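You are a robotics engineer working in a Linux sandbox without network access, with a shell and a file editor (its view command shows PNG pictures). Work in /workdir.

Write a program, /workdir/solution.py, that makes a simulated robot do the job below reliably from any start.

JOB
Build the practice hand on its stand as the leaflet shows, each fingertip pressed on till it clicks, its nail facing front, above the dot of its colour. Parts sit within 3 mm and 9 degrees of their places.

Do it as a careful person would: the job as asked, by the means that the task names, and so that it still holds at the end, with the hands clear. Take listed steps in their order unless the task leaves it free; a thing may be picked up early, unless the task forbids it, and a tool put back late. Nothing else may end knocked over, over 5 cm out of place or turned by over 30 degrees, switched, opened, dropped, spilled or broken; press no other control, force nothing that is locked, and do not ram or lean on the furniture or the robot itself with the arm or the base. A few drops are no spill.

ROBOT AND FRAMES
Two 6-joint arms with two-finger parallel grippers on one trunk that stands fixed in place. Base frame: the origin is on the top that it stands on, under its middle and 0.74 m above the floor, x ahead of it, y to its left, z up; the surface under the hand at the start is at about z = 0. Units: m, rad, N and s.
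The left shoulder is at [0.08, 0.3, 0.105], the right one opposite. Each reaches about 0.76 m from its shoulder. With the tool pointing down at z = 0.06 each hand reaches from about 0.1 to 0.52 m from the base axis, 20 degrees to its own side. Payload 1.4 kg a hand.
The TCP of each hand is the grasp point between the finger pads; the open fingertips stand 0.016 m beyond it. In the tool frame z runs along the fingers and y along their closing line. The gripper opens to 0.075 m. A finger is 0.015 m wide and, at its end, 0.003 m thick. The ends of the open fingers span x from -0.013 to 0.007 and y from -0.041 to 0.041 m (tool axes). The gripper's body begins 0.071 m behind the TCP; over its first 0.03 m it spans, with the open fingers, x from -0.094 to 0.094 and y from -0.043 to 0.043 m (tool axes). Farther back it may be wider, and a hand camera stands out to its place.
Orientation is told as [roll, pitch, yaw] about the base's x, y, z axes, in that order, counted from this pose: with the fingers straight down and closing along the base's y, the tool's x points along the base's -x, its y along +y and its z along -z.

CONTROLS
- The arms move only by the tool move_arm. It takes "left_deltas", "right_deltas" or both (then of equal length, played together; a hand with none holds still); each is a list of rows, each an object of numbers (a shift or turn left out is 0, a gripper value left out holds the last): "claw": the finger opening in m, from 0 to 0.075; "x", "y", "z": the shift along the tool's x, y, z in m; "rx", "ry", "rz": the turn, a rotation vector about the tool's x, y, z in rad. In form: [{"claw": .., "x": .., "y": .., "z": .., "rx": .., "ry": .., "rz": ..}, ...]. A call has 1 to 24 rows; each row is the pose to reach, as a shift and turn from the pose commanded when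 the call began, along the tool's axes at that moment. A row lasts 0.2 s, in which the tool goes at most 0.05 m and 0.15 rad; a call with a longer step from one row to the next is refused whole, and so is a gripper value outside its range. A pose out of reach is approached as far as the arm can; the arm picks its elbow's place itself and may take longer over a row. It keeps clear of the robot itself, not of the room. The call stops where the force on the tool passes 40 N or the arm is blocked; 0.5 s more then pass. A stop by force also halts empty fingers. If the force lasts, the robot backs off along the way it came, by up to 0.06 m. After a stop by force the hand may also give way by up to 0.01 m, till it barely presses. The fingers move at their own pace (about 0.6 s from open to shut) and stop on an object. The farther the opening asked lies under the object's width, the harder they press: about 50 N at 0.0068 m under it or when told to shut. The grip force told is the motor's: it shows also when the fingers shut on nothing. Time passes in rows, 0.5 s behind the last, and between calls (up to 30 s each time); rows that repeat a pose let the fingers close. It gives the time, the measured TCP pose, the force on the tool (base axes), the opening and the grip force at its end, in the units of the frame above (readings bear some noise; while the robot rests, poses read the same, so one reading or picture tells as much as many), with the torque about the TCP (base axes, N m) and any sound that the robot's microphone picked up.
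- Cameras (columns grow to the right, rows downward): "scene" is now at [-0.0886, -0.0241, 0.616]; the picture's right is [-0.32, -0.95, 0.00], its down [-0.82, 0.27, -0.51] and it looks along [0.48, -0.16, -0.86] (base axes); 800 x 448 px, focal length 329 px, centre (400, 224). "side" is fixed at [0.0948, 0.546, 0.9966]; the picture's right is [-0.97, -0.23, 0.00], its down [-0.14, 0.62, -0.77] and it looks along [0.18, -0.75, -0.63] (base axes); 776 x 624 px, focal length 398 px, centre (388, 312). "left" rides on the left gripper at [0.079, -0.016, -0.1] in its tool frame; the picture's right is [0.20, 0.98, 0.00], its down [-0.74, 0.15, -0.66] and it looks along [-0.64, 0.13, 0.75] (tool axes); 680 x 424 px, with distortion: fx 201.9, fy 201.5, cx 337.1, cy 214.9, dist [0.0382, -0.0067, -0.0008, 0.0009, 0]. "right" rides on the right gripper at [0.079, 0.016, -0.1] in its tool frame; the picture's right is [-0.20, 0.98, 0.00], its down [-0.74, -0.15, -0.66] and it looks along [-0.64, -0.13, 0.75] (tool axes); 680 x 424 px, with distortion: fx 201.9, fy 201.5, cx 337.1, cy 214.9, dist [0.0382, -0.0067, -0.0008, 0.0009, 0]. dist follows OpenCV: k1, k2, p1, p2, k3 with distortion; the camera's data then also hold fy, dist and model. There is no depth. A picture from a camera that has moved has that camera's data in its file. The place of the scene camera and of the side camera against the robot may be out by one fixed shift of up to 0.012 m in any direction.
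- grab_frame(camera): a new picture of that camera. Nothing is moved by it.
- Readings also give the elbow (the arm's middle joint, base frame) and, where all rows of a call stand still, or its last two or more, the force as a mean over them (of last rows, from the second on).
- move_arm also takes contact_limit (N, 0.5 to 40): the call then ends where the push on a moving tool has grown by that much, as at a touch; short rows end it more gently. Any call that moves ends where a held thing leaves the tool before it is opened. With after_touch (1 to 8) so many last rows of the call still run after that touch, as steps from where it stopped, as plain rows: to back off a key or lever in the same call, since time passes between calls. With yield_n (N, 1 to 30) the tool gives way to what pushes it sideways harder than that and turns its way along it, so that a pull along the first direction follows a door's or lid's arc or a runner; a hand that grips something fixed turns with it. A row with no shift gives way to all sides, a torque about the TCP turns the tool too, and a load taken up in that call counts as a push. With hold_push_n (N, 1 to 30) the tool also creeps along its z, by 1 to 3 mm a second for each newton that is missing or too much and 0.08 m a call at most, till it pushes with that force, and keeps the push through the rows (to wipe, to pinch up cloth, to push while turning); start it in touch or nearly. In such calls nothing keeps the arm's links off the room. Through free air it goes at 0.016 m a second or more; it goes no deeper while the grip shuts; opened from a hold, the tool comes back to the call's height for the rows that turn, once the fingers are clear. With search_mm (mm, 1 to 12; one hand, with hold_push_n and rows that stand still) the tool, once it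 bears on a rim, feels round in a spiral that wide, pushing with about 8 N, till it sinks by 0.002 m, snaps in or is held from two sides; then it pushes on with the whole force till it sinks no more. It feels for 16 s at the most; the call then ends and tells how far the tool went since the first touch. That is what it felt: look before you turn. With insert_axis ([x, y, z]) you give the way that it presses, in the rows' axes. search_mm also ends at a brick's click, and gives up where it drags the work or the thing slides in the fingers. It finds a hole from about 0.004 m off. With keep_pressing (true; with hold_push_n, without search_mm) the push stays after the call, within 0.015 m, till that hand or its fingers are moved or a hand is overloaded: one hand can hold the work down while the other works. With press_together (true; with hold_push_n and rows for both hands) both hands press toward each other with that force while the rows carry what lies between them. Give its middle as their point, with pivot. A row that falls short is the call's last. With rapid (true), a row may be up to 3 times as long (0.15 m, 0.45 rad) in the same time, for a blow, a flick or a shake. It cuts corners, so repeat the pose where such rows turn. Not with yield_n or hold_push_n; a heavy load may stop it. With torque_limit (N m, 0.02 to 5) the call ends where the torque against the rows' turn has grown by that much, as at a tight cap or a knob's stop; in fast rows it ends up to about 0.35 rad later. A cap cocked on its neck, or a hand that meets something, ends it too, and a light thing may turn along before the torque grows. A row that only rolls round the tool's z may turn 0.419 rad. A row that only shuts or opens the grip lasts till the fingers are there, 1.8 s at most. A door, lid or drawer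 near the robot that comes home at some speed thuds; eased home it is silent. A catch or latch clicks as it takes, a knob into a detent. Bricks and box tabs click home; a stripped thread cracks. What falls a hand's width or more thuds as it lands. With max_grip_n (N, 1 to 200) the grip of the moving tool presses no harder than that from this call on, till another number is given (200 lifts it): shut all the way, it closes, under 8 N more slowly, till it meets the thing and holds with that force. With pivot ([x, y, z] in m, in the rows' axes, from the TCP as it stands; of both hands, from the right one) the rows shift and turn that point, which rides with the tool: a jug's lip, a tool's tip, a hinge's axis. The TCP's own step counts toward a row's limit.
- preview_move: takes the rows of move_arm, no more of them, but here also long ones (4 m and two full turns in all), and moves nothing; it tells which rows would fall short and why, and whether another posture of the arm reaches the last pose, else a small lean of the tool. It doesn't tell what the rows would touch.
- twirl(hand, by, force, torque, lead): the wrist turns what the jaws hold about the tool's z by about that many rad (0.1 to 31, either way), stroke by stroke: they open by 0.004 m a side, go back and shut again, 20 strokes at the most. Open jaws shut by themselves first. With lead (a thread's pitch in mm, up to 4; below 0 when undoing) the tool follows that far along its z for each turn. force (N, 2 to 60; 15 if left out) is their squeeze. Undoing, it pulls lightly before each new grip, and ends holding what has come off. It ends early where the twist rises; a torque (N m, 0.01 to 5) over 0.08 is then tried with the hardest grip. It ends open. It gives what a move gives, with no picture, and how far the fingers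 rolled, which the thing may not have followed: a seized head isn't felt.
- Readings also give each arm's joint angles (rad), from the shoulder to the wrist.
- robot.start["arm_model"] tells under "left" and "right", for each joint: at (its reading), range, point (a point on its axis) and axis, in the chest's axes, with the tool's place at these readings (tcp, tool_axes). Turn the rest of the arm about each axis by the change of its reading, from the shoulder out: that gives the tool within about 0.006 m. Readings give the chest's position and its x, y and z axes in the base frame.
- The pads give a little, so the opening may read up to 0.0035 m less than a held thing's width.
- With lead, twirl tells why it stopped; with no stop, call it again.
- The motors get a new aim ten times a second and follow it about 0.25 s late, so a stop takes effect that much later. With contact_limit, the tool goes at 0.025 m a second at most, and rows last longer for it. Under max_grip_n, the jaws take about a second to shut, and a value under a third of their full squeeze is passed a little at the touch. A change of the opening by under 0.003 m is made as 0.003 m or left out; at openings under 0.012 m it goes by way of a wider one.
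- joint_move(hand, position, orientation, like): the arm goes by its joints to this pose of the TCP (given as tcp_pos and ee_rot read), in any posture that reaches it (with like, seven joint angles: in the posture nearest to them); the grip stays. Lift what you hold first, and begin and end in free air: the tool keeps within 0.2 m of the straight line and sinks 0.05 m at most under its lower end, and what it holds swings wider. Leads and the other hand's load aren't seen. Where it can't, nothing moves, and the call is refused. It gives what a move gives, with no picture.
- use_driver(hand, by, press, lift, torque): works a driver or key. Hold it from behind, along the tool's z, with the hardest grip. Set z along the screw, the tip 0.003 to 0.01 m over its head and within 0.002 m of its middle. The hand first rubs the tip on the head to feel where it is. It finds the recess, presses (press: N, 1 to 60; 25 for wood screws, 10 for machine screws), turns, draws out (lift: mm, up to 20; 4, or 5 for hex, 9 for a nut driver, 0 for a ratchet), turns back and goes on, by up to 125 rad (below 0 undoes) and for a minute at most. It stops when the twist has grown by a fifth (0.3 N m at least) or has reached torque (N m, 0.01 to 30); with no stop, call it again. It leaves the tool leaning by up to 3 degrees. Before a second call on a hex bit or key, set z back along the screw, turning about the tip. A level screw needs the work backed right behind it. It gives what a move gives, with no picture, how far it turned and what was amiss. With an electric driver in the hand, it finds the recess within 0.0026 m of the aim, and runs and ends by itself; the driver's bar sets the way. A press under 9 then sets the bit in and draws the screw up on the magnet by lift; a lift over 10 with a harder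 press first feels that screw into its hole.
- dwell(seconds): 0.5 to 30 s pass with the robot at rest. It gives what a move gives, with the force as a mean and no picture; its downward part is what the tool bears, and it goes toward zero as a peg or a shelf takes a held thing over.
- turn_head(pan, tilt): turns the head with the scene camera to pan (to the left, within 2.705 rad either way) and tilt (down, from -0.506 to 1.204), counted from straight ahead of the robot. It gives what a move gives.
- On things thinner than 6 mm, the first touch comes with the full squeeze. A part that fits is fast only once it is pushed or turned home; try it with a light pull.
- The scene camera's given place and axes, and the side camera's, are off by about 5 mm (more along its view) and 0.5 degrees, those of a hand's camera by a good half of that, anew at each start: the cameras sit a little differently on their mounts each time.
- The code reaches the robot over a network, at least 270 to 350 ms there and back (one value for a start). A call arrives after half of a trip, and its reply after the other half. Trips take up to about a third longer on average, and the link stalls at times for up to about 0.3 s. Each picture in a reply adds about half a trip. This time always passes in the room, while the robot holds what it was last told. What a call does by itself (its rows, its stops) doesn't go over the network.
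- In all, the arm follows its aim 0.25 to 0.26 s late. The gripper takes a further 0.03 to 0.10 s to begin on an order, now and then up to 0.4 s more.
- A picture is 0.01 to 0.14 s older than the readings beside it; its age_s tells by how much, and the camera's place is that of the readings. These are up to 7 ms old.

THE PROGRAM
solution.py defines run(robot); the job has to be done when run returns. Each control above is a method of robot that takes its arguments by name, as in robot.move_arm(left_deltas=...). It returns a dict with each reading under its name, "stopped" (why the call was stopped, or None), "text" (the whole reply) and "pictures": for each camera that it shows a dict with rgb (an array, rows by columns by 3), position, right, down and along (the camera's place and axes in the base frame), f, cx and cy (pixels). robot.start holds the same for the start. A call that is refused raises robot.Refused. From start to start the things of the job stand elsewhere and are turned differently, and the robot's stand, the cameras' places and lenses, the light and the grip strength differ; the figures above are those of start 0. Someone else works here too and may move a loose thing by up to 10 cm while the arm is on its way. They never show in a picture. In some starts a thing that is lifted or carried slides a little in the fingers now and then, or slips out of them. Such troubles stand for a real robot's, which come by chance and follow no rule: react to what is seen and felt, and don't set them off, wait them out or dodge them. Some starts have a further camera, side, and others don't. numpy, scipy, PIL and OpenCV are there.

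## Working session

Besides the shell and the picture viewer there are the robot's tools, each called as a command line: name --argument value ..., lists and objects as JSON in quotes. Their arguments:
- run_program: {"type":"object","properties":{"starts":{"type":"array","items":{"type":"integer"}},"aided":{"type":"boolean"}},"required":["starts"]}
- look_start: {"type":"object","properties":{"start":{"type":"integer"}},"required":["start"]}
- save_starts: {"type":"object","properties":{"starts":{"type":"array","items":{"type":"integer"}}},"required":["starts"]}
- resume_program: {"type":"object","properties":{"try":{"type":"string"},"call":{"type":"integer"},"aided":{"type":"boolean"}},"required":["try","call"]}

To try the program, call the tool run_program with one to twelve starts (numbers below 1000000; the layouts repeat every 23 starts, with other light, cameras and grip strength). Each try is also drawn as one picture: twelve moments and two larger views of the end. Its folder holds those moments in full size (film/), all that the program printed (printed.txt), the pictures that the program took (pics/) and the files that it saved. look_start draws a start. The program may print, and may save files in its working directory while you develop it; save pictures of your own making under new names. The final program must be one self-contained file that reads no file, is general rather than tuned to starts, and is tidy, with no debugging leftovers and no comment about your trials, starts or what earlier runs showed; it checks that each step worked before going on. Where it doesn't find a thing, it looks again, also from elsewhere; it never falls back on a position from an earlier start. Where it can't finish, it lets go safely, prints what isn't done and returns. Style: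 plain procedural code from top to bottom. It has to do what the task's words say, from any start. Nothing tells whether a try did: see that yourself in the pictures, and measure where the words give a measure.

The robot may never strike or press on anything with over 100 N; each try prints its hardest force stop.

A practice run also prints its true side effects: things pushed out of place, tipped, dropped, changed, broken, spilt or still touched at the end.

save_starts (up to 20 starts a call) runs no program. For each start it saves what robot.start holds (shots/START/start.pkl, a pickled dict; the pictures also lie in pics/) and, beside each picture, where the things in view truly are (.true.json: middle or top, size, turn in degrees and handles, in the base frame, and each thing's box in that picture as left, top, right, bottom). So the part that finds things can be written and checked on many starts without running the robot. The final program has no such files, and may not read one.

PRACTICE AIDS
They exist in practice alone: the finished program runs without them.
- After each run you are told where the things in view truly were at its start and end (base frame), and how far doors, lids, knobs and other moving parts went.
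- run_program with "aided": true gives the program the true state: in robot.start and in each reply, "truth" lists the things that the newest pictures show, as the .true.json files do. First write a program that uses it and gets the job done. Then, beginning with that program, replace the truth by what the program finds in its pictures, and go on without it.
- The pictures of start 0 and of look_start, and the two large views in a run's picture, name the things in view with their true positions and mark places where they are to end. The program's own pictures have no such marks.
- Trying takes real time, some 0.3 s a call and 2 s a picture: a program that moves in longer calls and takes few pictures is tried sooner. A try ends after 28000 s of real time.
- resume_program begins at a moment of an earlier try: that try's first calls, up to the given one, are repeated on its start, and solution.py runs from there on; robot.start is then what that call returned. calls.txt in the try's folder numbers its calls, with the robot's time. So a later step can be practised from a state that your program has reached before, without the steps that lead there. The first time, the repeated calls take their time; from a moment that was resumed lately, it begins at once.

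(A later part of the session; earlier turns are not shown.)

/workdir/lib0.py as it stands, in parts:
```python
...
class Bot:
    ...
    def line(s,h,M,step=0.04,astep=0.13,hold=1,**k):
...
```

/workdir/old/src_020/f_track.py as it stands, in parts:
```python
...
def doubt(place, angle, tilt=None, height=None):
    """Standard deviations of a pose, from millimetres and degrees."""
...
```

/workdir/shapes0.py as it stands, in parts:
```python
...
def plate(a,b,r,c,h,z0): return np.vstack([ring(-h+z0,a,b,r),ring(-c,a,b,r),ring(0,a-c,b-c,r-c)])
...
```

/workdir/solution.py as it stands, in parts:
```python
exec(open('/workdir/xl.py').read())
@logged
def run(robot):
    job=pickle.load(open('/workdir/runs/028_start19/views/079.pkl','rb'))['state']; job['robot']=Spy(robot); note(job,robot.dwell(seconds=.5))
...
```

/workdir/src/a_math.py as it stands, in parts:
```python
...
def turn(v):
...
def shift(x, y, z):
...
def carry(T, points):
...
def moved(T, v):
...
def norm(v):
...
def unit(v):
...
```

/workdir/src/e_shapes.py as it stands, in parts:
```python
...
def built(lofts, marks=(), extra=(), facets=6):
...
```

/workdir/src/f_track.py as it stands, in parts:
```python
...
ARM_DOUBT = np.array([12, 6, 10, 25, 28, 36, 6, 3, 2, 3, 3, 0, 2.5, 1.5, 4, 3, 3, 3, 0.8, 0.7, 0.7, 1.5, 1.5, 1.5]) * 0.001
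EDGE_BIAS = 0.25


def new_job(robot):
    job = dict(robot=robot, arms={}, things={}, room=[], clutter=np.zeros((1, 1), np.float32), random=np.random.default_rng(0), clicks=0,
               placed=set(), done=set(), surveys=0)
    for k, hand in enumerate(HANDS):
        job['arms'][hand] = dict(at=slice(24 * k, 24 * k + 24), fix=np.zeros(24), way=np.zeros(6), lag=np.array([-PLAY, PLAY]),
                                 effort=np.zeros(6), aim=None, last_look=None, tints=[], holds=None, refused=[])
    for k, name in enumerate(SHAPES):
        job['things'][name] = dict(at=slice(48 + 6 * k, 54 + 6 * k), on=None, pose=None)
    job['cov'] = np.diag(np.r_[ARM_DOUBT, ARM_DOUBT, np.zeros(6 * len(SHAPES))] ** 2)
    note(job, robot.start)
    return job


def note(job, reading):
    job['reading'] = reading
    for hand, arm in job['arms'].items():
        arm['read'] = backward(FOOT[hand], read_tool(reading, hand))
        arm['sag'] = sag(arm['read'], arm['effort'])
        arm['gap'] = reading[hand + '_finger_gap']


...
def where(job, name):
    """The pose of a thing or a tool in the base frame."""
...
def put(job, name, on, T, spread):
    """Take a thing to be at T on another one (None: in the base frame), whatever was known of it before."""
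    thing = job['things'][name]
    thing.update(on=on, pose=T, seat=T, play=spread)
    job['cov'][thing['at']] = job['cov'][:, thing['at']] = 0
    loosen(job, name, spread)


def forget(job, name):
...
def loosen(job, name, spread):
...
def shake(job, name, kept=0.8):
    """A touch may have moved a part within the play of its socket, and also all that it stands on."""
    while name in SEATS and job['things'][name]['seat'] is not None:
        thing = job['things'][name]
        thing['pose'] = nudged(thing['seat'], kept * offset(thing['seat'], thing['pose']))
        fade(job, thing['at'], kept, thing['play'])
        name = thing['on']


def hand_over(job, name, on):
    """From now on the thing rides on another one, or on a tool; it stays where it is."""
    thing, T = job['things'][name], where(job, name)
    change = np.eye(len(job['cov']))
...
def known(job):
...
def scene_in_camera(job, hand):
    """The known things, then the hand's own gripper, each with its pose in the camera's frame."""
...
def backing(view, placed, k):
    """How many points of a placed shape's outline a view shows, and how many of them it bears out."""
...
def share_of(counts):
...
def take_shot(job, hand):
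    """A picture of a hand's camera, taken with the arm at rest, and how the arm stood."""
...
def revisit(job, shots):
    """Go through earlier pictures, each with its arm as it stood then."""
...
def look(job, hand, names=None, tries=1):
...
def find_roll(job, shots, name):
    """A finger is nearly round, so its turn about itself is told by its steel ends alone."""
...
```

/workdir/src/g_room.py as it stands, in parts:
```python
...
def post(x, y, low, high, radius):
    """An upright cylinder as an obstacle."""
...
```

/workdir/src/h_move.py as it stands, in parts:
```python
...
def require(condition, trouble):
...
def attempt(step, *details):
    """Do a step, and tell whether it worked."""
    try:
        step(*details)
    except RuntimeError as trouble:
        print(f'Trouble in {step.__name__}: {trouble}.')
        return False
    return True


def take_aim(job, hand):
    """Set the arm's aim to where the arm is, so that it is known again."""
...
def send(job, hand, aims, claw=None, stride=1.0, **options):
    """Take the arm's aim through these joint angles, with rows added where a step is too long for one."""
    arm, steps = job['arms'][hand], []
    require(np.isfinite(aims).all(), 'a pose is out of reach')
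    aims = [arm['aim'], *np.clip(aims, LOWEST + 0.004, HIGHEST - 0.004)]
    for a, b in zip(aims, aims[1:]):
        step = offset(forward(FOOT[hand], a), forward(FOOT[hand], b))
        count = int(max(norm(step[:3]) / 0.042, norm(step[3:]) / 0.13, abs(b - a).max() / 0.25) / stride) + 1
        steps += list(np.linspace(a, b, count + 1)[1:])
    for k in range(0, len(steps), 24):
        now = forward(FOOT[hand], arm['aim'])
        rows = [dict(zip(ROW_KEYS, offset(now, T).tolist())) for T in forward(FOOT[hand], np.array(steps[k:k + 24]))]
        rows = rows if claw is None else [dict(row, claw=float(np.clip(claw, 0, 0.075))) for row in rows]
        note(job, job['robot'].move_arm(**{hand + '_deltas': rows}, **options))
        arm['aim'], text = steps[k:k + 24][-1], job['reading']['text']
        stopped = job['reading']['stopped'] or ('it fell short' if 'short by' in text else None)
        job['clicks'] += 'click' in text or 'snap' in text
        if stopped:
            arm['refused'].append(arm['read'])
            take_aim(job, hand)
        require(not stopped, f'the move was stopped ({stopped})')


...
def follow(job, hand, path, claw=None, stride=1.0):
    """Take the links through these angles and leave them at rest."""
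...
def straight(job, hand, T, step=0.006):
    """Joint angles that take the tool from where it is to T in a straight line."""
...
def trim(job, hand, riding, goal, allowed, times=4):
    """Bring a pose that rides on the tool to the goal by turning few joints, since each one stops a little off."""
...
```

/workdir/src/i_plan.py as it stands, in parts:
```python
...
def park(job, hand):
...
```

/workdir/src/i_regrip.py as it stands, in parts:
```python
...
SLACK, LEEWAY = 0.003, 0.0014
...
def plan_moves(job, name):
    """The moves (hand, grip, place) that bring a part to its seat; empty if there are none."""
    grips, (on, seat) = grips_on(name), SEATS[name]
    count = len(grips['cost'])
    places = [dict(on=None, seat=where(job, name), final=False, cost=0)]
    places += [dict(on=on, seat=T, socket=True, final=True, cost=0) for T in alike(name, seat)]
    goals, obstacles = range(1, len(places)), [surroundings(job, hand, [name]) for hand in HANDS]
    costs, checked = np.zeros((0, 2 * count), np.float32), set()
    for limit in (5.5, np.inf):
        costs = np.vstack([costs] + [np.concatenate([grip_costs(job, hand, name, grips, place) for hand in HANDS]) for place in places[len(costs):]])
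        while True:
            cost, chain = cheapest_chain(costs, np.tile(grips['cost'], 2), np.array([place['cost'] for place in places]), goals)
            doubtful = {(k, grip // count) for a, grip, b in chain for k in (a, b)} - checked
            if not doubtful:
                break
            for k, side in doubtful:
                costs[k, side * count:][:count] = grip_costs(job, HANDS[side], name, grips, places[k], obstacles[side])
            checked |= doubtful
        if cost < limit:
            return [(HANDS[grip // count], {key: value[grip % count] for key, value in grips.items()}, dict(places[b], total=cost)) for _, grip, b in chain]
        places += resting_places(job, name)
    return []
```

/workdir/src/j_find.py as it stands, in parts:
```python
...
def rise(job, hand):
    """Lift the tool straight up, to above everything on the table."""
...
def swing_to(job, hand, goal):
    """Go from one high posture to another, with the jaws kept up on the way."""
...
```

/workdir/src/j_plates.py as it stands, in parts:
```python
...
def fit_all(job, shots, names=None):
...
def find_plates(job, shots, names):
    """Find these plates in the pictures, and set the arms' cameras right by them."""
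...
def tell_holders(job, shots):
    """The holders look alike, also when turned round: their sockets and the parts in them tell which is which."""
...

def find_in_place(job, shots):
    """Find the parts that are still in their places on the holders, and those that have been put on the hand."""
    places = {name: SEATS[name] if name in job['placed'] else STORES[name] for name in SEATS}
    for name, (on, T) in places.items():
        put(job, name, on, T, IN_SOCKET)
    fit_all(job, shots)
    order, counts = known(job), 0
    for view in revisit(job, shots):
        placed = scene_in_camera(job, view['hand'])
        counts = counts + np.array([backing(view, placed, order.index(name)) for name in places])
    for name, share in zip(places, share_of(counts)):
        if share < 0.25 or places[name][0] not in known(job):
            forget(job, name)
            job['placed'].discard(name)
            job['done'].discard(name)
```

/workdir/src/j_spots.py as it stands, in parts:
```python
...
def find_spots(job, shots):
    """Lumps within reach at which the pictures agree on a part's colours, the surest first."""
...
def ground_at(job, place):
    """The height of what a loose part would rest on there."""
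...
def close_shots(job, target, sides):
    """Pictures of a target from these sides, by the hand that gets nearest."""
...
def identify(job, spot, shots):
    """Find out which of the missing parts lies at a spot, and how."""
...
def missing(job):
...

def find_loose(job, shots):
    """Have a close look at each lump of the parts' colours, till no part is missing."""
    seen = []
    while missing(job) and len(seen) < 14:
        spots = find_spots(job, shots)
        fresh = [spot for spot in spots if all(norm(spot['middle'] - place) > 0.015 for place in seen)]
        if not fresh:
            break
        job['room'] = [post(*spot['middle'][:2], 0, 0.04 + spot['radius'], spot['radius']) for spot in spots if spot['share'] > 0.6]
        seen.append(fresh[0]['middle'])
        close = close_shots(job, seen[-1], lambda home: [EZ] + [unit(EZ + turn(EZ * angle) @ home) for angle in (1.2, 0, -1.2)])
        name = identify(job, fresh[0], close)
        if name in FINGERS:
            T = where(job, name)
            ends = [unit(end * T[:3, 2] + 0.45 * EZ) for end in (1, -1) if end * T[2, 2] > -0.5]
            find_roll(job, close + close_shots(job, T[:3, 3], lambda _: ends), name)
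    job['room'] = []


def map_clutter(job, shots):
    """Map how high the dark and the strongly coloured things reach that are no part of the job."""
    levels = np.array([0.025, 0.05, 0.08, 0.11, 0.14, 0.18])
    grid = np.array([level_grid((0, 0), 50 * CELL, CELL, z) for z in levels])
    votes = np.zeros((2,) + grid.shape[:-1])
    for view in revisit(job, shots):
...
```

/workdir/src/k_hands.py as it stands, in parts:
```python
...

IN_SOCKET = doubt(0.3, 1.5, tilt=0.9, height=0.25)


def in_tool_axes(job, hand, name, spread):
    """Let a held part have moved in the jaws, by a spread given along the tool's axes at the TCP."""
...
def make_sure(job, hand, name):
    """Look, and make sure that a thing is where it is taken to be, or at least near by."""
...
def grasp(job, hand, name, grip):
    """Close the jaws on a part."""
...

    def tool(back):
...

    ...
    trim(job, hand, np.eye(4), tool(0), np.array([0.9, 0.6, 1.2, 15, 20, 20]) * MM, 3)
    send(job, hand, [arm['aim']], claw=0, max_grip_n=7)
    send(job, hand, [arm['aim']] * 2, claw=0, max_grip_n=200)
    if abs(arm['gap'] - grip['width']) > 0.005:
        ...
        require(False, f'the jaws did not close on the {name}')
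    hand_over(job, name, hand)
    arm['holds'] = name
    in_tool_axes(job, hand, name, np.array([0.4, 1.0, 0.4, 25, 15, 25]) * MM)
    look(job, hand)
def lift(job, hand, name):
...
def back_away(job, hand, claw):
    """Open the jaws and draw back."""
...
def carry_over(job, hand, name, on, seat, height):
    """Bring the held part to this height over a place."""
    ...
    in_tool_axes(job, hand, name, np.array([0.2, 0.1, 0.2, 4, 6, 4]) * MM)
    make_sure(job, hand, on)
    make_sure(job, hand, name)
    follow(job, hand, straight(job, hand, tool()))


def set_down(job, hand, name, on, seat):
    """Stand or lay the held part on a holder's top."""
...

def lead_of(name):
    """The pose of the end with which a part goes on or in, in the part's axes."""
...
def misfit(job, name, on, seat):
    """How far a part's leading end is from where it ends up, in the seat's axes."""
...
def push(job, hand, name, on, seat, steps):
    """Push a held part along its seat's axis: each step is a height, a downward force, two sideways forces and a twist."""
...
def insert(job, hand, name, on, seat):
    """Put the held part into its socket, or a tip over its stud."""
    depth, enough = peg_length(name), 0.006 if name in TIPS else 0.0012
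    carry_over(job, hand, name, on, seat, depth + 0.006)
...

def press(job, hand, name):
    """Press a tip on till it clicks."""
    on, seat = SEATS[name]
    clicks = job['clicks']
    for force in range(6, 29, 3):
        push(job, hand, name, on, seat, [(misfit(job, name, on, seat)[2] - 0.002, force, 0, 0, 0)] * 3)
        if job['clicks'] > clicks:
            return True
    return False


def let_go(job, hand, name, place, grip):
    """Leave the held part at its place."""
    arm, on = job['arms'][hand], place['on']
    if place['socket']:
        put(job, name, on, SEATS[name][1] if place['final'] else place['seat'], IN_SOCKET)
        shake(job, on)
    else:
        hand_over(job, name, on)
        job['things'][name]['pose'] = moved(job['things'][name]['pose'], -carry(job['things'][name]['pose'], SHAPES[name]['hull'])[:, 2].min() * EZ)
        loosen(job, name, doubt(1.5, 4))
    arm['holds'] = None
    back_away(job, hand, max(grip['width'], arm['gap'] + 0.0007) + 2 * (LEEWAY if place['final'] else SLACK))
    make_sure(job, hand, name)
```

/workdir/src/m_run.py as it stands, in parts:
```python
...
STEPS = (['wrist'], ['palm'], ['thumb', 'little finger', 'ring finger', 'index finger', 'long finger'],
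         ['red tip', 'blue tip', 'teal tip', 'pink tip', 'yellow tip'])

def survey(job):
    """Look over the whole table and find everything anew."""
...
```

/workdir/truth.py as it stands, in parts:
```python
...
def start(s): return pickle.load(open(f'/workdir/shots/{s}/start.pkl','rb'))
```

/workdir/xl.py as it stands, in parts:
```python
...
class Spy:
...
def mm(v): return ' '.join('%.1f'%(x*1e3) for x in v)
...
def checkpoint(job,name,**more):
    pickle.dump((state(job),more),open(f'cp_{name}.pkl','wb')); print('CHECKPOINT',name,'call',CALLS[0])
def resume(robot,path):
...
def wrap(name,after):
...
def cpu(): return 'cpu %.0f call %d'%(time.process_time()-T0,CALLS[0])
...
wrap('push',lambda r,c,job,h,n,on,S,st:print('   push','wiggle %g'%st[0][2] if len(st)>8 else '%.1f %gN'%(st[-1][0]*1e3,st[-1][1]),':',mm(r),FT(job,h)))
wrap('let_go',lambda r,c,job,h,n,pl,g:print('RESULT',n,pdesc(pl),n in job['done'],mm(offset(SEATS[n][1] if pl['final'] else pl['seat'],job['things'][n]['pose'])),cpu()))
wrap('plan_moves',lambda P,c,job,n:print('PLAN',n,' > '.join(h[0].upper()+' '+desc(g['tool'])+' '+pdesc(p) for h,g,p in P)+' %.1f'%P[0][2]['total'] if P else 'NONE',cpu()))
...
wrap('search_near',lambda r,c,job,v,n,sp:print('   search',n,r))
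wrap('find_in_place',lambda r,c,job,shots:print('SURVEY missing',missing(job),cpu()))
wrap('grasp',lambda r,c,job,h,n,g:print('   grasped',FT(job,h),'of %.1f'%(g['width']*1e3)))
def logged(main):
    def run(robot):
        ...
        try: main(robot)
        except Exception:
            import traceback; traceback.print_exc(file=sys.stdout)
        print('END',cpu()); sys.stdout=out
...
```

```bash
cd /workdir; export OMP_NUM_THREADS=1 OPENBLAS_NUM_THREADS=1; python - <<'E'
import re
def sub(f,a,b,c=1):
    s=open(f).read(); assert a in s,(f,a); open(f,'w').write(s.replace(a,b) if c==0 else s.replace(a,b,c))
def cut(f,a,b,new):
    s=open(f).read(); i=s.index(a); j=s.index(b,i) if b else len(s); open(f,'w').write(s[:i]+new+s[j:])
f='src/h_move.py'
sub(f,"    except RuntimeError as trouble:\n        print(f'Trouble in {step.__name__}: {trouble}.')","    except Exception as trouble:\n        print(f'Trouble in {step.__name__}: {trouble}.')")
sub(f,"    require(np.isfinite(aims).all(), 'a pose is out of reach')\n    aims = [arm","    require(np.isfinite(aims).all(), 'a pose is out of reach')\n    if not arm['aim_known']:\n        take_aim(job, hand)\n    aims = [arm")
sub(f,"""        arm['aim'], text = steps[k:k + 24][-1], job['reading']['text']
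        stopped = job['reading']['stopped'] or ('it fell short' if 'short by' in text else None)
        job['clicks'] += 'click' in text or 'snap' in text
        if stopped:
            arm['refused'].append(arm['read'])
            take_aim(job, hand)
""","""        stopped = job['reading']['stopped'] or ('it fell short' if 'short by' in job['reading']['text'] else None)
        arm.update(aim=steps[k:k + 24][-1], aim_known=not stopped, refused=arm['refused'] + [arm['read']] * bool(stopped))
""")
f='src/f_track.py'
sub(f,"placed=set(), done=set(), surveys=0)","placed=set(), done=set(), surveys=0, tried=[])")
sub(f,"aim=None, last_look","aim=None, aim_known=False, last_look")
sub(f,"    job['reading'] = reading\n","    job['reading'] = reading\n    job['clicks'] += any(line.startswith('heard') and ('snap' in line or 'click' in line) for line in reading['text'].split('\\n'))\n")
sub(f,"        name = thing['on']\n\n\ndef hand_over","        name = thing['on']\n    if name in PLATES:\n        loosen(job, name, doubt(0.3, 0.2, 0, 0))\n\n\ndef hand_over")
f='src/i_regrip.py'
sub(f,"    count = len(grips['cost'])\n","""    count = len(grips['cost'])
    for T in [T for part, T in job['tried'] if part == name]:
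        grips['cost'] += 0.7 * (np.einsum('nij,ij->n', grips['tool'][:, :3, :3], T[:3, :3]) > 1 + 2 * np.cos(12 * DEG))
""")
f='src/j_plates.py'
cut(f,"def find_in_place",None,'''def expected_place(job, name):
    """Where a part should be: what it rides on, its pose there and the spread of that."""
    if name not in job['placed']:
        return *STORES[name], IN_SOCKET
    on, seat = SEATS[name]
    return (on, seat, IN_SOCKET) if name in job['done'] else (on, seat @ shift(0, 0, 0.004), doubt(0.5, 2, height=2))


def check_parts(job, shots, names):
    """Forget those of these parts that the pictures do not bear out."""
    fit_all(job, shots)
    order, counts = known(job), 0
    for view in revisit(job, shots):
        placed = scene_in_camera(job, view['hand'])
        counts = counts + np.array([backing(view, placed, order.index(name)) for name in names])
    for name, share in zip(names, share_of(counts)):
        if share < 0.25 or job['things'][name]['on'] not in known(job):
            forget(job, name)
            job['placed'].discard(name)
            job['done'].discard(name)
''')
sub('src/f_track.py',"EDGE_BIAS = 0.25\n","EDGE_BIAS = 0.25\nIN_SOCKET = doubt(0.3, 1.5, tilt=0.9, height=0.25)\n")
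f='src/j_spots.py'
cut(f,"def find_loose","def map_clutter",'''def find_loose(job, shots):
    """Have a close look at each lump of the parts' colours, till no part is missing."""
    seen = []
    while missing(job) and len(seen) < 10:
        spots = find_spots(job, shots)
        job['room'] = [post(*spot['middle'][:2], 0, 0.04 + spot['radius'], spot['radius']) for spot in spots if spot['share'] > 0.6]
        fresh = [spot for spot in spots if all(norm(spot['middle'] - place) > 0.015 for place in seen)]
        if not fresh:
            return
        seen.append(fresh[0]['middle'])
        close = close_shots(job, seen[-1], lambda home: [EZ] + [unit(EZ + turn(EZ * angle) @ home) for angle in (1.2, 0, -1.2)])
        name = identify(job, fresh[0], close)
        if name in FINGERS:
            T = where(job, name)
            ends = [unit(end * T[:3, 2] + 0.45 * EZ) for end in (1, -1) if end * T[2, 2] > -0.5]
            find_roll(job, close + close_shots(job, T[:3, 3], lambda _: ends), name)
    job['room'] *= bool(missing(job))


''')
f='src/k_hands.py'
sub(f,"IN_SOCKET = doubt(0.3, 1.5, tilt=0.9, height=0.25)\n\n\n","")
sub(f,"""    hand_over(job, name, hand)
    arm['holds'] = name
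""","""    thing = job['things'][name]
    arm.update(holds=name, haven=dict(on=thing['on'], seat=thing['pose'], socket=None not in (thing['on'], type(thing['seat'])), final=False))
    hand_over(job, name, hand)
""".replace("None not in (thing['on'], type(thing['seat']))","thing['on'] is not None and thing['seat'] is not None"))
sub(f,"    send(job, hand, [arm['aim']], claw=0, max_grip_n=7)\n","    job['tried'].append((name, grip['tool']))\n    send(job, hand, [arm['aim']], claw=0, max_grip_n=7)\n")
sub(f,"    make_sure(job, hand, on)\n    make_sure(job, hand, name)\n","    for each in [on] * (on is not None) + [name]:\n        make_sure(job, hand, each)\n")
cut(f,"def set_down","def lead_of",'''def height_of(job, name, T):
    """How far a part at pose T is above the table or a plate."""
    points = carry(T, SHAPES[name]['hull'])
    lowest = points[points[:, 2].argmin()]
    return lowest[2] - ground_at(job, lowest)


def set_down(job, hand, name, on, seat):
    """Stand or lay the held part on the table or a holder's top."""
    seat = moved(seat, -height_of(job, name, where(job, on) @ seat) * EZ)
    carry_over(job, hand, name, on, seat, 0.005)
    look(job, hand)
    trim(job, hand, job['things'][name]['pose'], shift(0, 0, 0.003) @ where(job, on) @ seat, np.array([2, 2, 2, 25, 25, 25]) * MM)
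    follow(job, hand, straight(job, hand, shift(0, 0, -height_of(job, name, where(job, name)) - 0.0015) @ where(job, hand), 0.002))


''')
sub(f,"0.006 if name in TIPS else 0.0012","0.006 if on in FINGERS else 0.0012")
cut(f,"def press",None,'''def press(job, hand, name):
    """Press a tip on till it clicks."""
    (on, seat), clicks = SEATS[name], job['arms'][hand]['clicks']
    for force in range(6, 34, 3):
        if job['clicks'] == clicks:
            push(job, hand, name, on, seat, [(misfit(job, name, on, seat)[2] - 0.002, force, 0, 0, 0)] * 3)
    require(job['clicks'] > clicks, f'the {name} does not click')


def let_go(job, hand, name, place):
    """Leave the held part at its place."""
    arm, on = job['arms'][hand], place['on']
    if place['socket']:
        put(job, name, *(expected_place(job, name) if place['final'] else (on, place['seat'], IN_SOCKET)))
        shake(job, on)
    else:
        hand_over(job, name, on)
        job['things'][name]['pose'] = moved(job['things'][name]['pose'], -height_of(job, name, where(job, name)) * EZ)
        loosen(job, name, doubt(1.5, 4))
    arm['holds'] = None
    back_away(job, hand, arm['gap'] + 0.0008 + 2 * (LEEWAY if place['final'] else SLACK))
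    make_sure(job, hand, name)


def put_back(job, hand):
    """Get rid of a part that has not got home: it stays on its stud, or goes back to where it came from."""
    arm = job['arms'][hand]
    name, place = arm['holds'], arm['haven']
    if arm['gap'] > 0.008 and not place['final']:
        attempt(lift, job, hand, name)
        if not (place['socket'] and attempt(insert, job, hand, name, place['on'], place['seat'])):
            place = dict(place, socket=False)
            attempt(set_down, job, hand, name, place['on'], place['seat'])
    if arm['gap'] > 0.008:
        require(place['socket'] or height_of(job, name, where(job, name)) < 0.01, f'the {name} cannot be put down')
        attempt(let_go, job, hand, name, place)
    else:
        forget(job, name)
        arm['holds'] = None
''')
sub(f,"arm.update(holds=name, haven=","arm.update(holds=name, clicks=job['clicks'],\n               haven=")
f='src/m_run.py'
cut(f,"def survey",None,'''def hand_shots(job):
    """Close pictures of the hand on its stand."""
    return close_shots(job, carry(where(job, 'stand'), 0.14 * EZ), lambda home: [unit(EZ + turn(EZ * angle) @ home) for angle in (-0.9, 0.9)])


def survey(job):
    """Look over the whole table and find everything anew."""
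    aside = np.eye(6)[0] * 0.15 * np.sin(2.4 * job['surveys'])
    job.update(surveys=job['surveys'] + 1, room=[])
    shots = []
    for hand in HANDS:
        for q in SURVEYS[hand]:
            swing_to(job, hand, q + aside)
            shots.append(take_shot(job, hand))
        swing_to(job, hand, PARKED[hand])
    for name in known(job):
        forget(job, name)
    find_plates(job, shots, list(PLATES))
    require(set(PLATES) <= set(known(job)), 'the leaflet, the stand or a holder is not seen')
    tell_holders(job, shots)
    for name in SEATS:
        put(job, name, *expected_place(job, name))
    map_clutter(job, shots)
    check_parts(job, shots + (hand_shots(job) if job['placed'] else []), list(SEATS))
    find_loose(job, shots)


def move_part(job, hand, name, grip, place):
    """Take a part and put it at a place; a tip that already sits on its stud is only pressed on."""
    grasp(job, hand, name, grip)
    if name not in job['placed']:
        lift(job, hand, name)
        (insert if place['socket'] else set_down)(job, hand, name, place['on'], place['seat'])
    if place['final']:
        job['arms'][hand]['haven'] = place
        job['placed'].add(name)
        if name in TIPS:
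            press(job, hand, name)
        job['done'].add(name)
    let_go(job, hand, name, place)


def build(job):
    """Do what is left of the leaflet's steps."""
    for step in STEPS:
        for _ in range(3 * len(step)):
            left = [name for name in step if name not in job['done']]
            plans = ((name, plan_moves(job, name)) for name in left if name in known(job))
            name, moves = next((each for each in plans if each[1]), (None, None))
            if moves:
                move_part(job, moves[0][0], name, *moves[0][1:])
            else:
                break
        left = [name for name in step if name not in job['done']]
        require(not left, 'the ' + ', '.join(left) + ' cannot be found or reached')


def clear_hands(job):
    """Empty both hands and park them."""
    for hand in HANDS:
        if job['arms'][hand]['holds']:
            put_back(job, hand)
        if job['surveys']:
            park(job, hand)
        else:
            take_aim(job, hand)
            rise(job, hand)
            swing_to(job, hand, PARKED[hand])


def work(job):
    """Take up the job from how things stand, and check the finished hand."""
    clear_hands(job)
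    survey(job)
    build(job)
    check_parts(job, hand_shots(job), list(SEATS))
    require(job['done'].issuperset(SEATS), 'a part is no longer in its place')
    clear_hands(job)


def run(robot):
    job = new_job(robot)
    if any(attempt(work, job) for _ in range(10)):
        print('The practice hand is built.')
    else:
        attempt(clear_hands, job)
        print('Not done: ' + (', '.join(name for name in SEATS if name not in job['done']) or 'parking the arms') + '.')
''')
E
python - <<'E'
s=open('/workdir/xl.py').read()
s=s.replace("lambda r,c,job,h,n,pl,g:print('RESULT'","lambda r,c,job,h,n,pl:print('RESULT'")
s=s.replace("wrap('find_in_place',lambda r,c,job,shots:print('SURVEY missing',missing(job),cpu()))","wrap('check_parts',lambda r,c,job,shots,n:print('CHECK missing',missing(job),cpu()))")
s=s.replace("def logged(main):",'''def attempt(step,*d):
    try: step(*d)
    except Exception as e:
        import traceback; tb=traceback.extract_tb(e.__traceback__)
        print('TROUBLE',repr(e),'>'.join('%s:%d'%(f.name,f.lineno) for f in tb if f.name not in('g','attempt','require')),cpu()); NT[0]+=1
        if NT[0]>MAXT or 'robot' in type(e).__module__.lower() and 'Refused' not in repr(e): raise SystemExit
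        return False
    return True
NT=[0]; MAXT=5
_new_job=new_job
def new_job(robot): return _new_job(Spy(robot))
_mp=move_part
def move_part(job,hand,name,grip,place):
    checkpoint(job,'%d'%CALLS[0],move=(hand,name,grip,place)); _mp(job,hand,name,grip,place)
_press=press
def press(job,hand,name):
    on,S=SEATS[name]; a=misfit(job,name,on,S); fork=dict(job,**deepcopy({k:job[k] for k in('arms','things','cov','random')})); shake(fork,on); look(fork,hand,tag='engaged'); print('   engaged',mm(a),'seen',mm(misfit(fork,name,on,S)))
    _press(job,hand,name)
def logged(main):''')
s=s.replace("        except Exception:\n            import traceback; traceback.print_exc(file=sys.stdout)","        except SystemExit: pass\n        except Exception:\n            import traceback; traceback.print_exc(file=sys.stdout)")
s=s.replace("print('CHECKPOINT',name,'call',CALLS[0])","")
open('/workdir/xl.py','w').write(s)
open('/workdir/solution.py','w').write("exec(open('/workdir/xl.py').read())\nrun=logged(run)\n")
E
cp solution.py old/stub_full.py
cat > lg.py <<'E'
"lg.py NNN [start]: compact summary of run logs"
import sys,glob,re
for d in sorted(glob.glob('/workdir/runs/%03d_start%s'%(int(sys.argv[1]),sys.argv[2] if len(sys.argv)>2 else '*')),key=lambda d:int(d.split('start')[-1])):
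    out=[]; cur=None
    for l in open(d+'/log.txt'):
        w=l.split()
        if not w: continue
        if l.startswith('PLAN'):
            p=l[5:].split(' cpu')[0]; cur=dict(t=p.replace(' finger','').replace(' tip','').replace(' SEAT',''),land=0,wig=0,x=''); out.append(cur)
        elif w[0]=='land' and cur: cur['land']+=1
        elif w[0]=='push' and cur:
            if w[1]=='wiggle': cur['wig']+=1
            elif w[2]!='2N': cur['press']=w[2]+'(%.0f,%.0f)'%(float(w[4]),float(w[5]))
        elif w[0]=='engaged' and cur: cur['x']+=' e%s/%s'%(w[3],w[10])
        elif w[0]=='search' and cur and w[-1]=='True': cur['x']+=' S!'
        elif w[0]=='!' :
            if 'snap' in l and cur: cur['x']+=' snap'
            else: out.append('\n   '+l.strip()[:200]+'\n'); 
        elif w[0] in('TROUBLE','Traceback','Not','END') or 'Error' in w[0]: out.append('\n   '+l.strip()[:260]+'\n')
        elif w[0]=='CHECK': out.append(l.split(' cpu')[0].replace('CHECK missing ','miss').replace("'",''))
        elif w[0]=='IDENT': out.append('ID '+l[6:].split('[')[0]+l.split(']')[1].split(' cpu')[0].replace(' tilt ','/').strip())
        elif w[0]=='The': out.append('BUILT')
    print('##',d.split('/')[-1],'; '.join(o if isinstance(o,str) else o['t']+(' L%d'%o['land'] if o['land']>1 else '')+(' W%d'%o['wig'] if o['wig'] else '')+o['x']+' '+o.get('press','') for o in out).replace('\n; ','\n   ').replace('; \n','\n').replace(' ;',';').rstrip())
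E
python -c "exec(open('xl.py').read())"; python lg.py 28; python - <<'E'
import pickle
s=pickle.load(open('/workdir/shots/0/start.pkl','rb')); print('text' in s, s.get('text','')[:100])
E
```

```text
## 028_start2 ID thumb 4/1; wrist R t55 p180 1.1; palm R t45 p180 1.1; thumb R t15 p-30 2.6; little R t30 p-105 1.3; ring R t30 p-165 1.5; index R t20 p-90 0.8; long R t35 p15 1.9; red R t45 p-90 3.3 snap 21N(6,2); blue R t20 p-90 2.6 snap 18N(0,-1); teal R t25 p-90 2.7 snap 15N(0,-1); pink R t20 p-90 2.7 snap 18N(1,-1); yellow R t30 p-90 2.6 W1 snap 21N(0,2)
   END cpu 79 call 478
## 028_start19 ID thumb 4/0; wrist R t20 p180 0.5 W2; palm R t25 p180 0.7; thumb R t20 p-0 1.5; little R t30 p90 0.9; ring R t30 p-0 1.2; index R t35 p90 0.8; long R t35 p15 1.7; red R t-0 p90 pup > L t40 p180 5.5; red L t40 p180 2.4 
   Traceback (most recent call last):
   
   RuntimeError: the red tip is not where it was
   
   END cpu 64 call 337
True clock: 0.0
left_tcp_pos: [0.3993, 0.2935, 0.1165]
left_ee_rot: [-0.018, -0.004, 0.007]
left_wrist_fo
```

run_program --starts '[0,1,3,4]'

```text
start 0: the program ran to its end; ended at 1793 s after 726 calls; force stops 0; side effects: ph leaflet on the floor; picture: runs/030_start0/film.png
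truly, at the start (base frame, m): hand stand middle [0.213, -0.192, 0.012], turned 91.0 degrees; practice little finger middle [0.367, -0.513, 0.033], turned -100.0 degrees; wrist piece middle [0.19, 0.1, 0.031], turned -175.0 degrees; palm piece middle [0.377, 0.112, 0.055], turned -84.0 degrees; practice finger middle [0.38, -0.436, 0.041], turned -100.0 degrees; practice long finger middle [0.36, -0.551, 0.047], turned -100.0 degrees; practice finger middle [0.353, -0.589, 0.041], turned -100.0 degrees; practice thumb middle [0.406, -0.368, 0.027], turned 156.0 degrees; blue fingertip middle [0.274, -0.457, 0.034], turned -100.0 degrees; teal fingertip middle [0.254, -0.572, 0.034], turned -100.0 degrees; yellow fingertip middle [0.281, -0.419, 0.034], turned -100.0 degrees; pink fingertip middle [0.261, -0.534, 0.034], turned -100.0 degrees; red fingertip middle [0.268, -0.496, 0.034], turned -100.0 degrees; finger holder middle [0.317, -0.504, 0.012], turned -100.0 degrees; palm holder middle [0.328, 0.108, 0.01], turned -84.0 degrees; purple t-shirt middle [0.449, -0.806, 0.046], its own corners (two of the hem, then the upper outer ends) [[0.547, -0.849, 0.002], [0.515, -0.83, 0.002], [0.545, -0.767, 0.031], [0.544, -0.78, 0.004]], the middle of its top edge [0.39, -0.785, 0.079], 12% lying open
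truly, at the end (base frame, m): hand stand middle [0.213, -0.192, 0.012], turned 93.0 degrees; practice little finger middle [0.207, -0.225, 0.163], turned -87.0 degrees; wrist piece middle [0.205, -0.192, 0.037], turned -87.0 degrees; palm piece middle [0.205, -0.179, 0.097], turned 93.0 degrees; practice finger middle [0.206, -0.203, 0.171], turned -87.0 degrees; practice long finger middle [0.205, -0.181, 0.177], turned 93.0 degrees; practice finger middle [0.204, -0.159, 0.171], turned -87.0 degrees; practice thumb middle [0.203, -0.131, 0.129], turned -87.0 degrees; blue fingertip middle [0.274, -0.457, 0.034], turned -100.0 degrees; teal fingertip middle [0.254, -0.572, 0.034], turned -100.0 degrees; yellow fingertip middle [0.281, -0.419, 0.034], turned -100.0 degrees; pink fingertip middle [0.261, -0.534, 0.034], turned -100.0 degrees; red fingertip middle [0.201, -0.135, 0.167], turned 94.0 degrees; finger holder middle [0.317, -0.504, 0.012], turned -100.0 degrees
truly, parts that move: nail drill bit turns from 0 (shut) to 360 (open) degrees: -0 at the start, -0 to -0 on the way, -0 at the end

start 1: the program ran to its end; ended at 1638 s after 664 calls; force stops 1, the hardest at 40 N; side effects: ph leaflet on the floor; picture: runs/030_start1/film.png
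truly, at the start (base frame, m): hand stand middle [0.139, 0.06, 0.012], turned 4.0 degrees; practice little finger middle [0.321, -0.217, 0.033], turned -87.0 degrees; wrist piece middle [0.228, 0.294, 0.033], turned -96.0 degrees; palm piece middle [0.333, 0.283, 0.055], turned -96.0 degrees; practice finger middle [0.316, -0.139, 0.041], turned -87.0 degrees; practice long finger middle [0.323, -0.256, 0.047], turned -87.0 degrees; practice finger middle [0.326, -0.295, 0.041], turned -87.0 degrees; practice thumb middle [0.201, -0.404, 0.01], turned 16.0 degrees; blue fingertip middle [0.218, -0.184, 0.034], turned -87.0 degrees; teal fingertip middle [0.225, -0.301, 0.034], turned -87.0 degrees; yellow fingertip middle [0.216, -0.145, 0.034], turned -87.0 degrees; pink fingertip middle [0.223, -0.262, 0.034], turned -87.0 degrees; red fingertip middle [0.221, -0.223, 0.034], turned -87.0 degrees; palm holder middle [0.283, 0.289, 0.01], turned -96.0 degrees; finger holder middle [0.271, -0.22, 0.012], turned -87.0 degrees; practice hand leaflet middle [0.525, 0.14, 0.133], turned -90.0 degrees
truly, at the end (base frame, m): hand stand middle [0.139, 0.06, 0.012], turned 4.0 degrees; wrist piece middle [0.139, 0.068, 0.037], turned -176.0 degrees; palm piece middle [0.151, 0.068, 0.097], turned 4.0 degrees; practice long finger middle [0.149, 0.068, 0.177], turned 4.0 degrees; practice finger middle [0.171, 0.07, 0.171], turned 4.0 degrees; practice thumb middle [0.199, 0.072, 0.129], turned 4.0 degrees; blue fingertip middle [0.218, -0.184, 0.034], turned -87.0 degrees; teal fingertip middle [0.225, -0.301, 0.034], turned -87.0 degrees; yellow fingertip middle [0.216, -0.145, 0.034], turned -87.0 degrees; pink fingertip middle [0.223, -0.262, 0.034], turned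 -87.0 degrees; purple t-shirt middle [0.399, -0.556, 0.046], its own corners (two of the hem, then the upper outer ends) [[0.497, -0.599, 0.002], [0.465, -0.58, 0.002], [0.495, -0.517, 0.031], [0.494, -0.53, 0.004]], the middle of its top edge [0.34, -0.535, 0.079], 12% lying open; palm holder middle [0.283, 0.289, 0.01], turned -96.0 degrees
truly, parts that move: nail drill bit turns from 0 (shut) to 360 (open) degrees: -0 at the start, -0 to -0 on the way, -0 at the end

start 3: the program ran to its end; ended at 1764 s after 706 calls; force stops 0; side effects: ph leaflet on the floor; picture: runs/030_start3/film.png
truly, at the start (base frame, m): hand stand middle [0.273, -0.211, 0.012], turned 57.0 degrees; practice little finger middle [0.367, -0.495, 0.033], turned -86.0 degrees; wrist piece middle [0.271, 0.119, 0.033], turned -98.0 degrees; palm piece middle [0.375, 0.104, 0.055], turned -98.0 degrees; practice finger middle [0.362, -0.418, 0.041], turned -86.0 degrees; practice long finger middle [0.369, -0.534, 0.047], turned -86.0 degrees; practice finger middle [0.372, -0.573, 0.041], turned -86.0 degrees; practice thumb middle [0.124, -0.58, 0.01], turned 98.0 degrees; blue fingertip middle [0.264, -0.463, 0.034], turned -86.0 degrees; teal fingertip middle [0.282, -0.595, 0.024], turned -47.0 degrees; yellow fingertip middle [0.28, -0.403, 0.024], turned -178.0 degrees; pink fingertip middle [0.269, -0.541, 0.034], turned -86.0 degrees; red fingertip middle [0.266, -0.502, 0.034], turned -86.0 degrees; finger holder middle [0.317, -0.499, 0.012], turned -86.0 degrees; palm holder middle [0.326, 0.111, 0.01], turned -98.0 degrees; purple t-shirt middle [0.449, -0.806, 0.046], its own corners (two of the hem, then the upper outer ends) [[0.547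, -0.849, 0.002], [0.515, -0.83, 0.002], [0.545, -0.767, 0.031], [0.544, -0.78, 0.004]], the middle of its top edge [0.39, -0.785, 0.079], 12% lying open
truly, at the end (base frame, m): hand stand middle [0.273, -0.211, 0.012], turned 57.0 degrees; practice little finger middle [0.262, -0.228, 0.167], turned 57.0 degrees; wrist piece middle [0.268, -0.206, 0.04], turned -123.0 degrees; palm piece middle [0.281, -0.192, 0.098], turned 57.0 degrees; practice finger middle [0.274, -0.209, 0.173], turned 57.0 degrees; practice long finger middle [0.287, -0.191, 0.178], turned 58.0 degrees; practice finger middle [0.299, -0.173, 0.17], turned 57.0 degrees; practice thumb middle [0.31, -0.151, 0.126], turned -123.0 degrees; blue fingertip middle [0.264, -0.463, 0.034], turned -86.0 degrees; teal fingertip middle [0.283, -0.595, 0.024], turned -47.0 degrees; yellow fingertip middle [0.281, -0.403, 0.024], turned -178.0 degrees; pink fingertip middle [0.269, -0.541, 0.034], turned -86.0 degrees; red fingertip middle [0.31, -0.152, 0.165], turned 57.0 degrees; finger holder middle [0.317, -0.498, 0.012], turned -86.0 degrees

start 4: the program ran to its end; ended at 2672 s after 1235 calls; force stops 0; side effects: ph middle is still touched; ph index is still touched; ph tip thumb is still touched; ph middle does not stay where it was left; ph thumb does not stay where it was left; ph tip thumb does not stay where it was left; picture: runs/030_start4/film.png
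truly, at the start (base frame, m): hand stand middle [0.28, -0.225, 0.012], turned -18.0 degrees; practice little finger middle [0.355, -0.475, 0.033], turned -90.0 degrees; wrist piece middle [0.131, 0.127, 0.019], turned -83.0 degrees; palm piece middle [0.376, 0.144, 0.055], turned -84.0 degrees; practice finger middle [0.355, -0.397, 0.041], turned -90.0 degrees; practice long finger middle [0.355, -0.514, 0.047], turned -90.0 degrees; practice finger middle [0.355, -0.553, 0.041], turned -90.0 degrees; practice thumb middle [0.211, -0.589, 0.027], turned -92.0 degrees; blue fingertip middle [0.255, -0.436, 0.034], turned -90.0 degrees; teal fingertip middle [0.255, -0.553, 0.034], turned -90.0 degrees; yellow fingertip middle [0.236, -0.391, 0.024], turned 21.0 degrees; pink fingertip middle [0.255, -0.514, 0.034], turned -90.0 degrees; red fingertip middle [0.255, -0.475, 0.034], turned -90.0 degrees; palm holder middle [0.326, 0.139, 0.01], turned -83.0 degrees; finger holder middle [0.305, -0.475, 0.012], turned -90.0 degrees; purple t-shirt middle [0.449, -0.806, 0.046], its own corners (two of the hem, then the upper outer ends) [[0.547, -0.849, 0.002], [0.515, -0.83, 0.002], [0.545, -0.767, 0.031], [0.544, -0.78, 0.004]], the middle of its top edge [0.39, -0.785, 0.079], 12% lying open
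truly, at the end (base frame, m): hand stand middle [0.276, -0.225, 0.012], turned -16.0 degrees; practice little finger middle [0.287, -0.209, 0.174], turned -15.0 degrees; wrist piece middle [0.282, -0.217, 0.042], turned 164.0 degrees; palm piece middle [0.31, -0.221, 0.099], turned -16.0 degrees; practice finger middle [0.31, -0.215, 0.176], turned -17.0 degrees; practice long finger middle [0.332, -0.223, 0.175], turned -17.0 degrees; practice finger middle [0.35, -0.228, 0.164], turned -16.0 degrees; practice thumb middle [0.361, -0.233, 0.116], turned -18.0 degrees; blue fingertip middle [0.255, -0.436, 0.034], turned -90.0 degrees; teal fingertip middle [0.255, -0.553, 0.034], turned -90.0 degrees; yellow fingertip middle [0.211, -0.412, 0.024], turned 22.0 degrees; pink fingertip middle [0.255, -0.514, 0.034], turned -90.0 degrees; red fingertip middle [0.365, -0.233, 0.155], turned -18.0 degrees; practice hand leaflet middle [0.572, -0.109, 0.133], turned -90.0 degrees; finger holder middle [0.305, -0.475, 0.012], turned -90.0 degrees; palm holder middle [0.326, 0.14, 0.01], turned -83.0 degrees
truly, parts that move: nail drill bit turns from 0 (shut) to 360 (open) degrees: -0 at the start, -0 to -0 on the way, -0 at the end
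```

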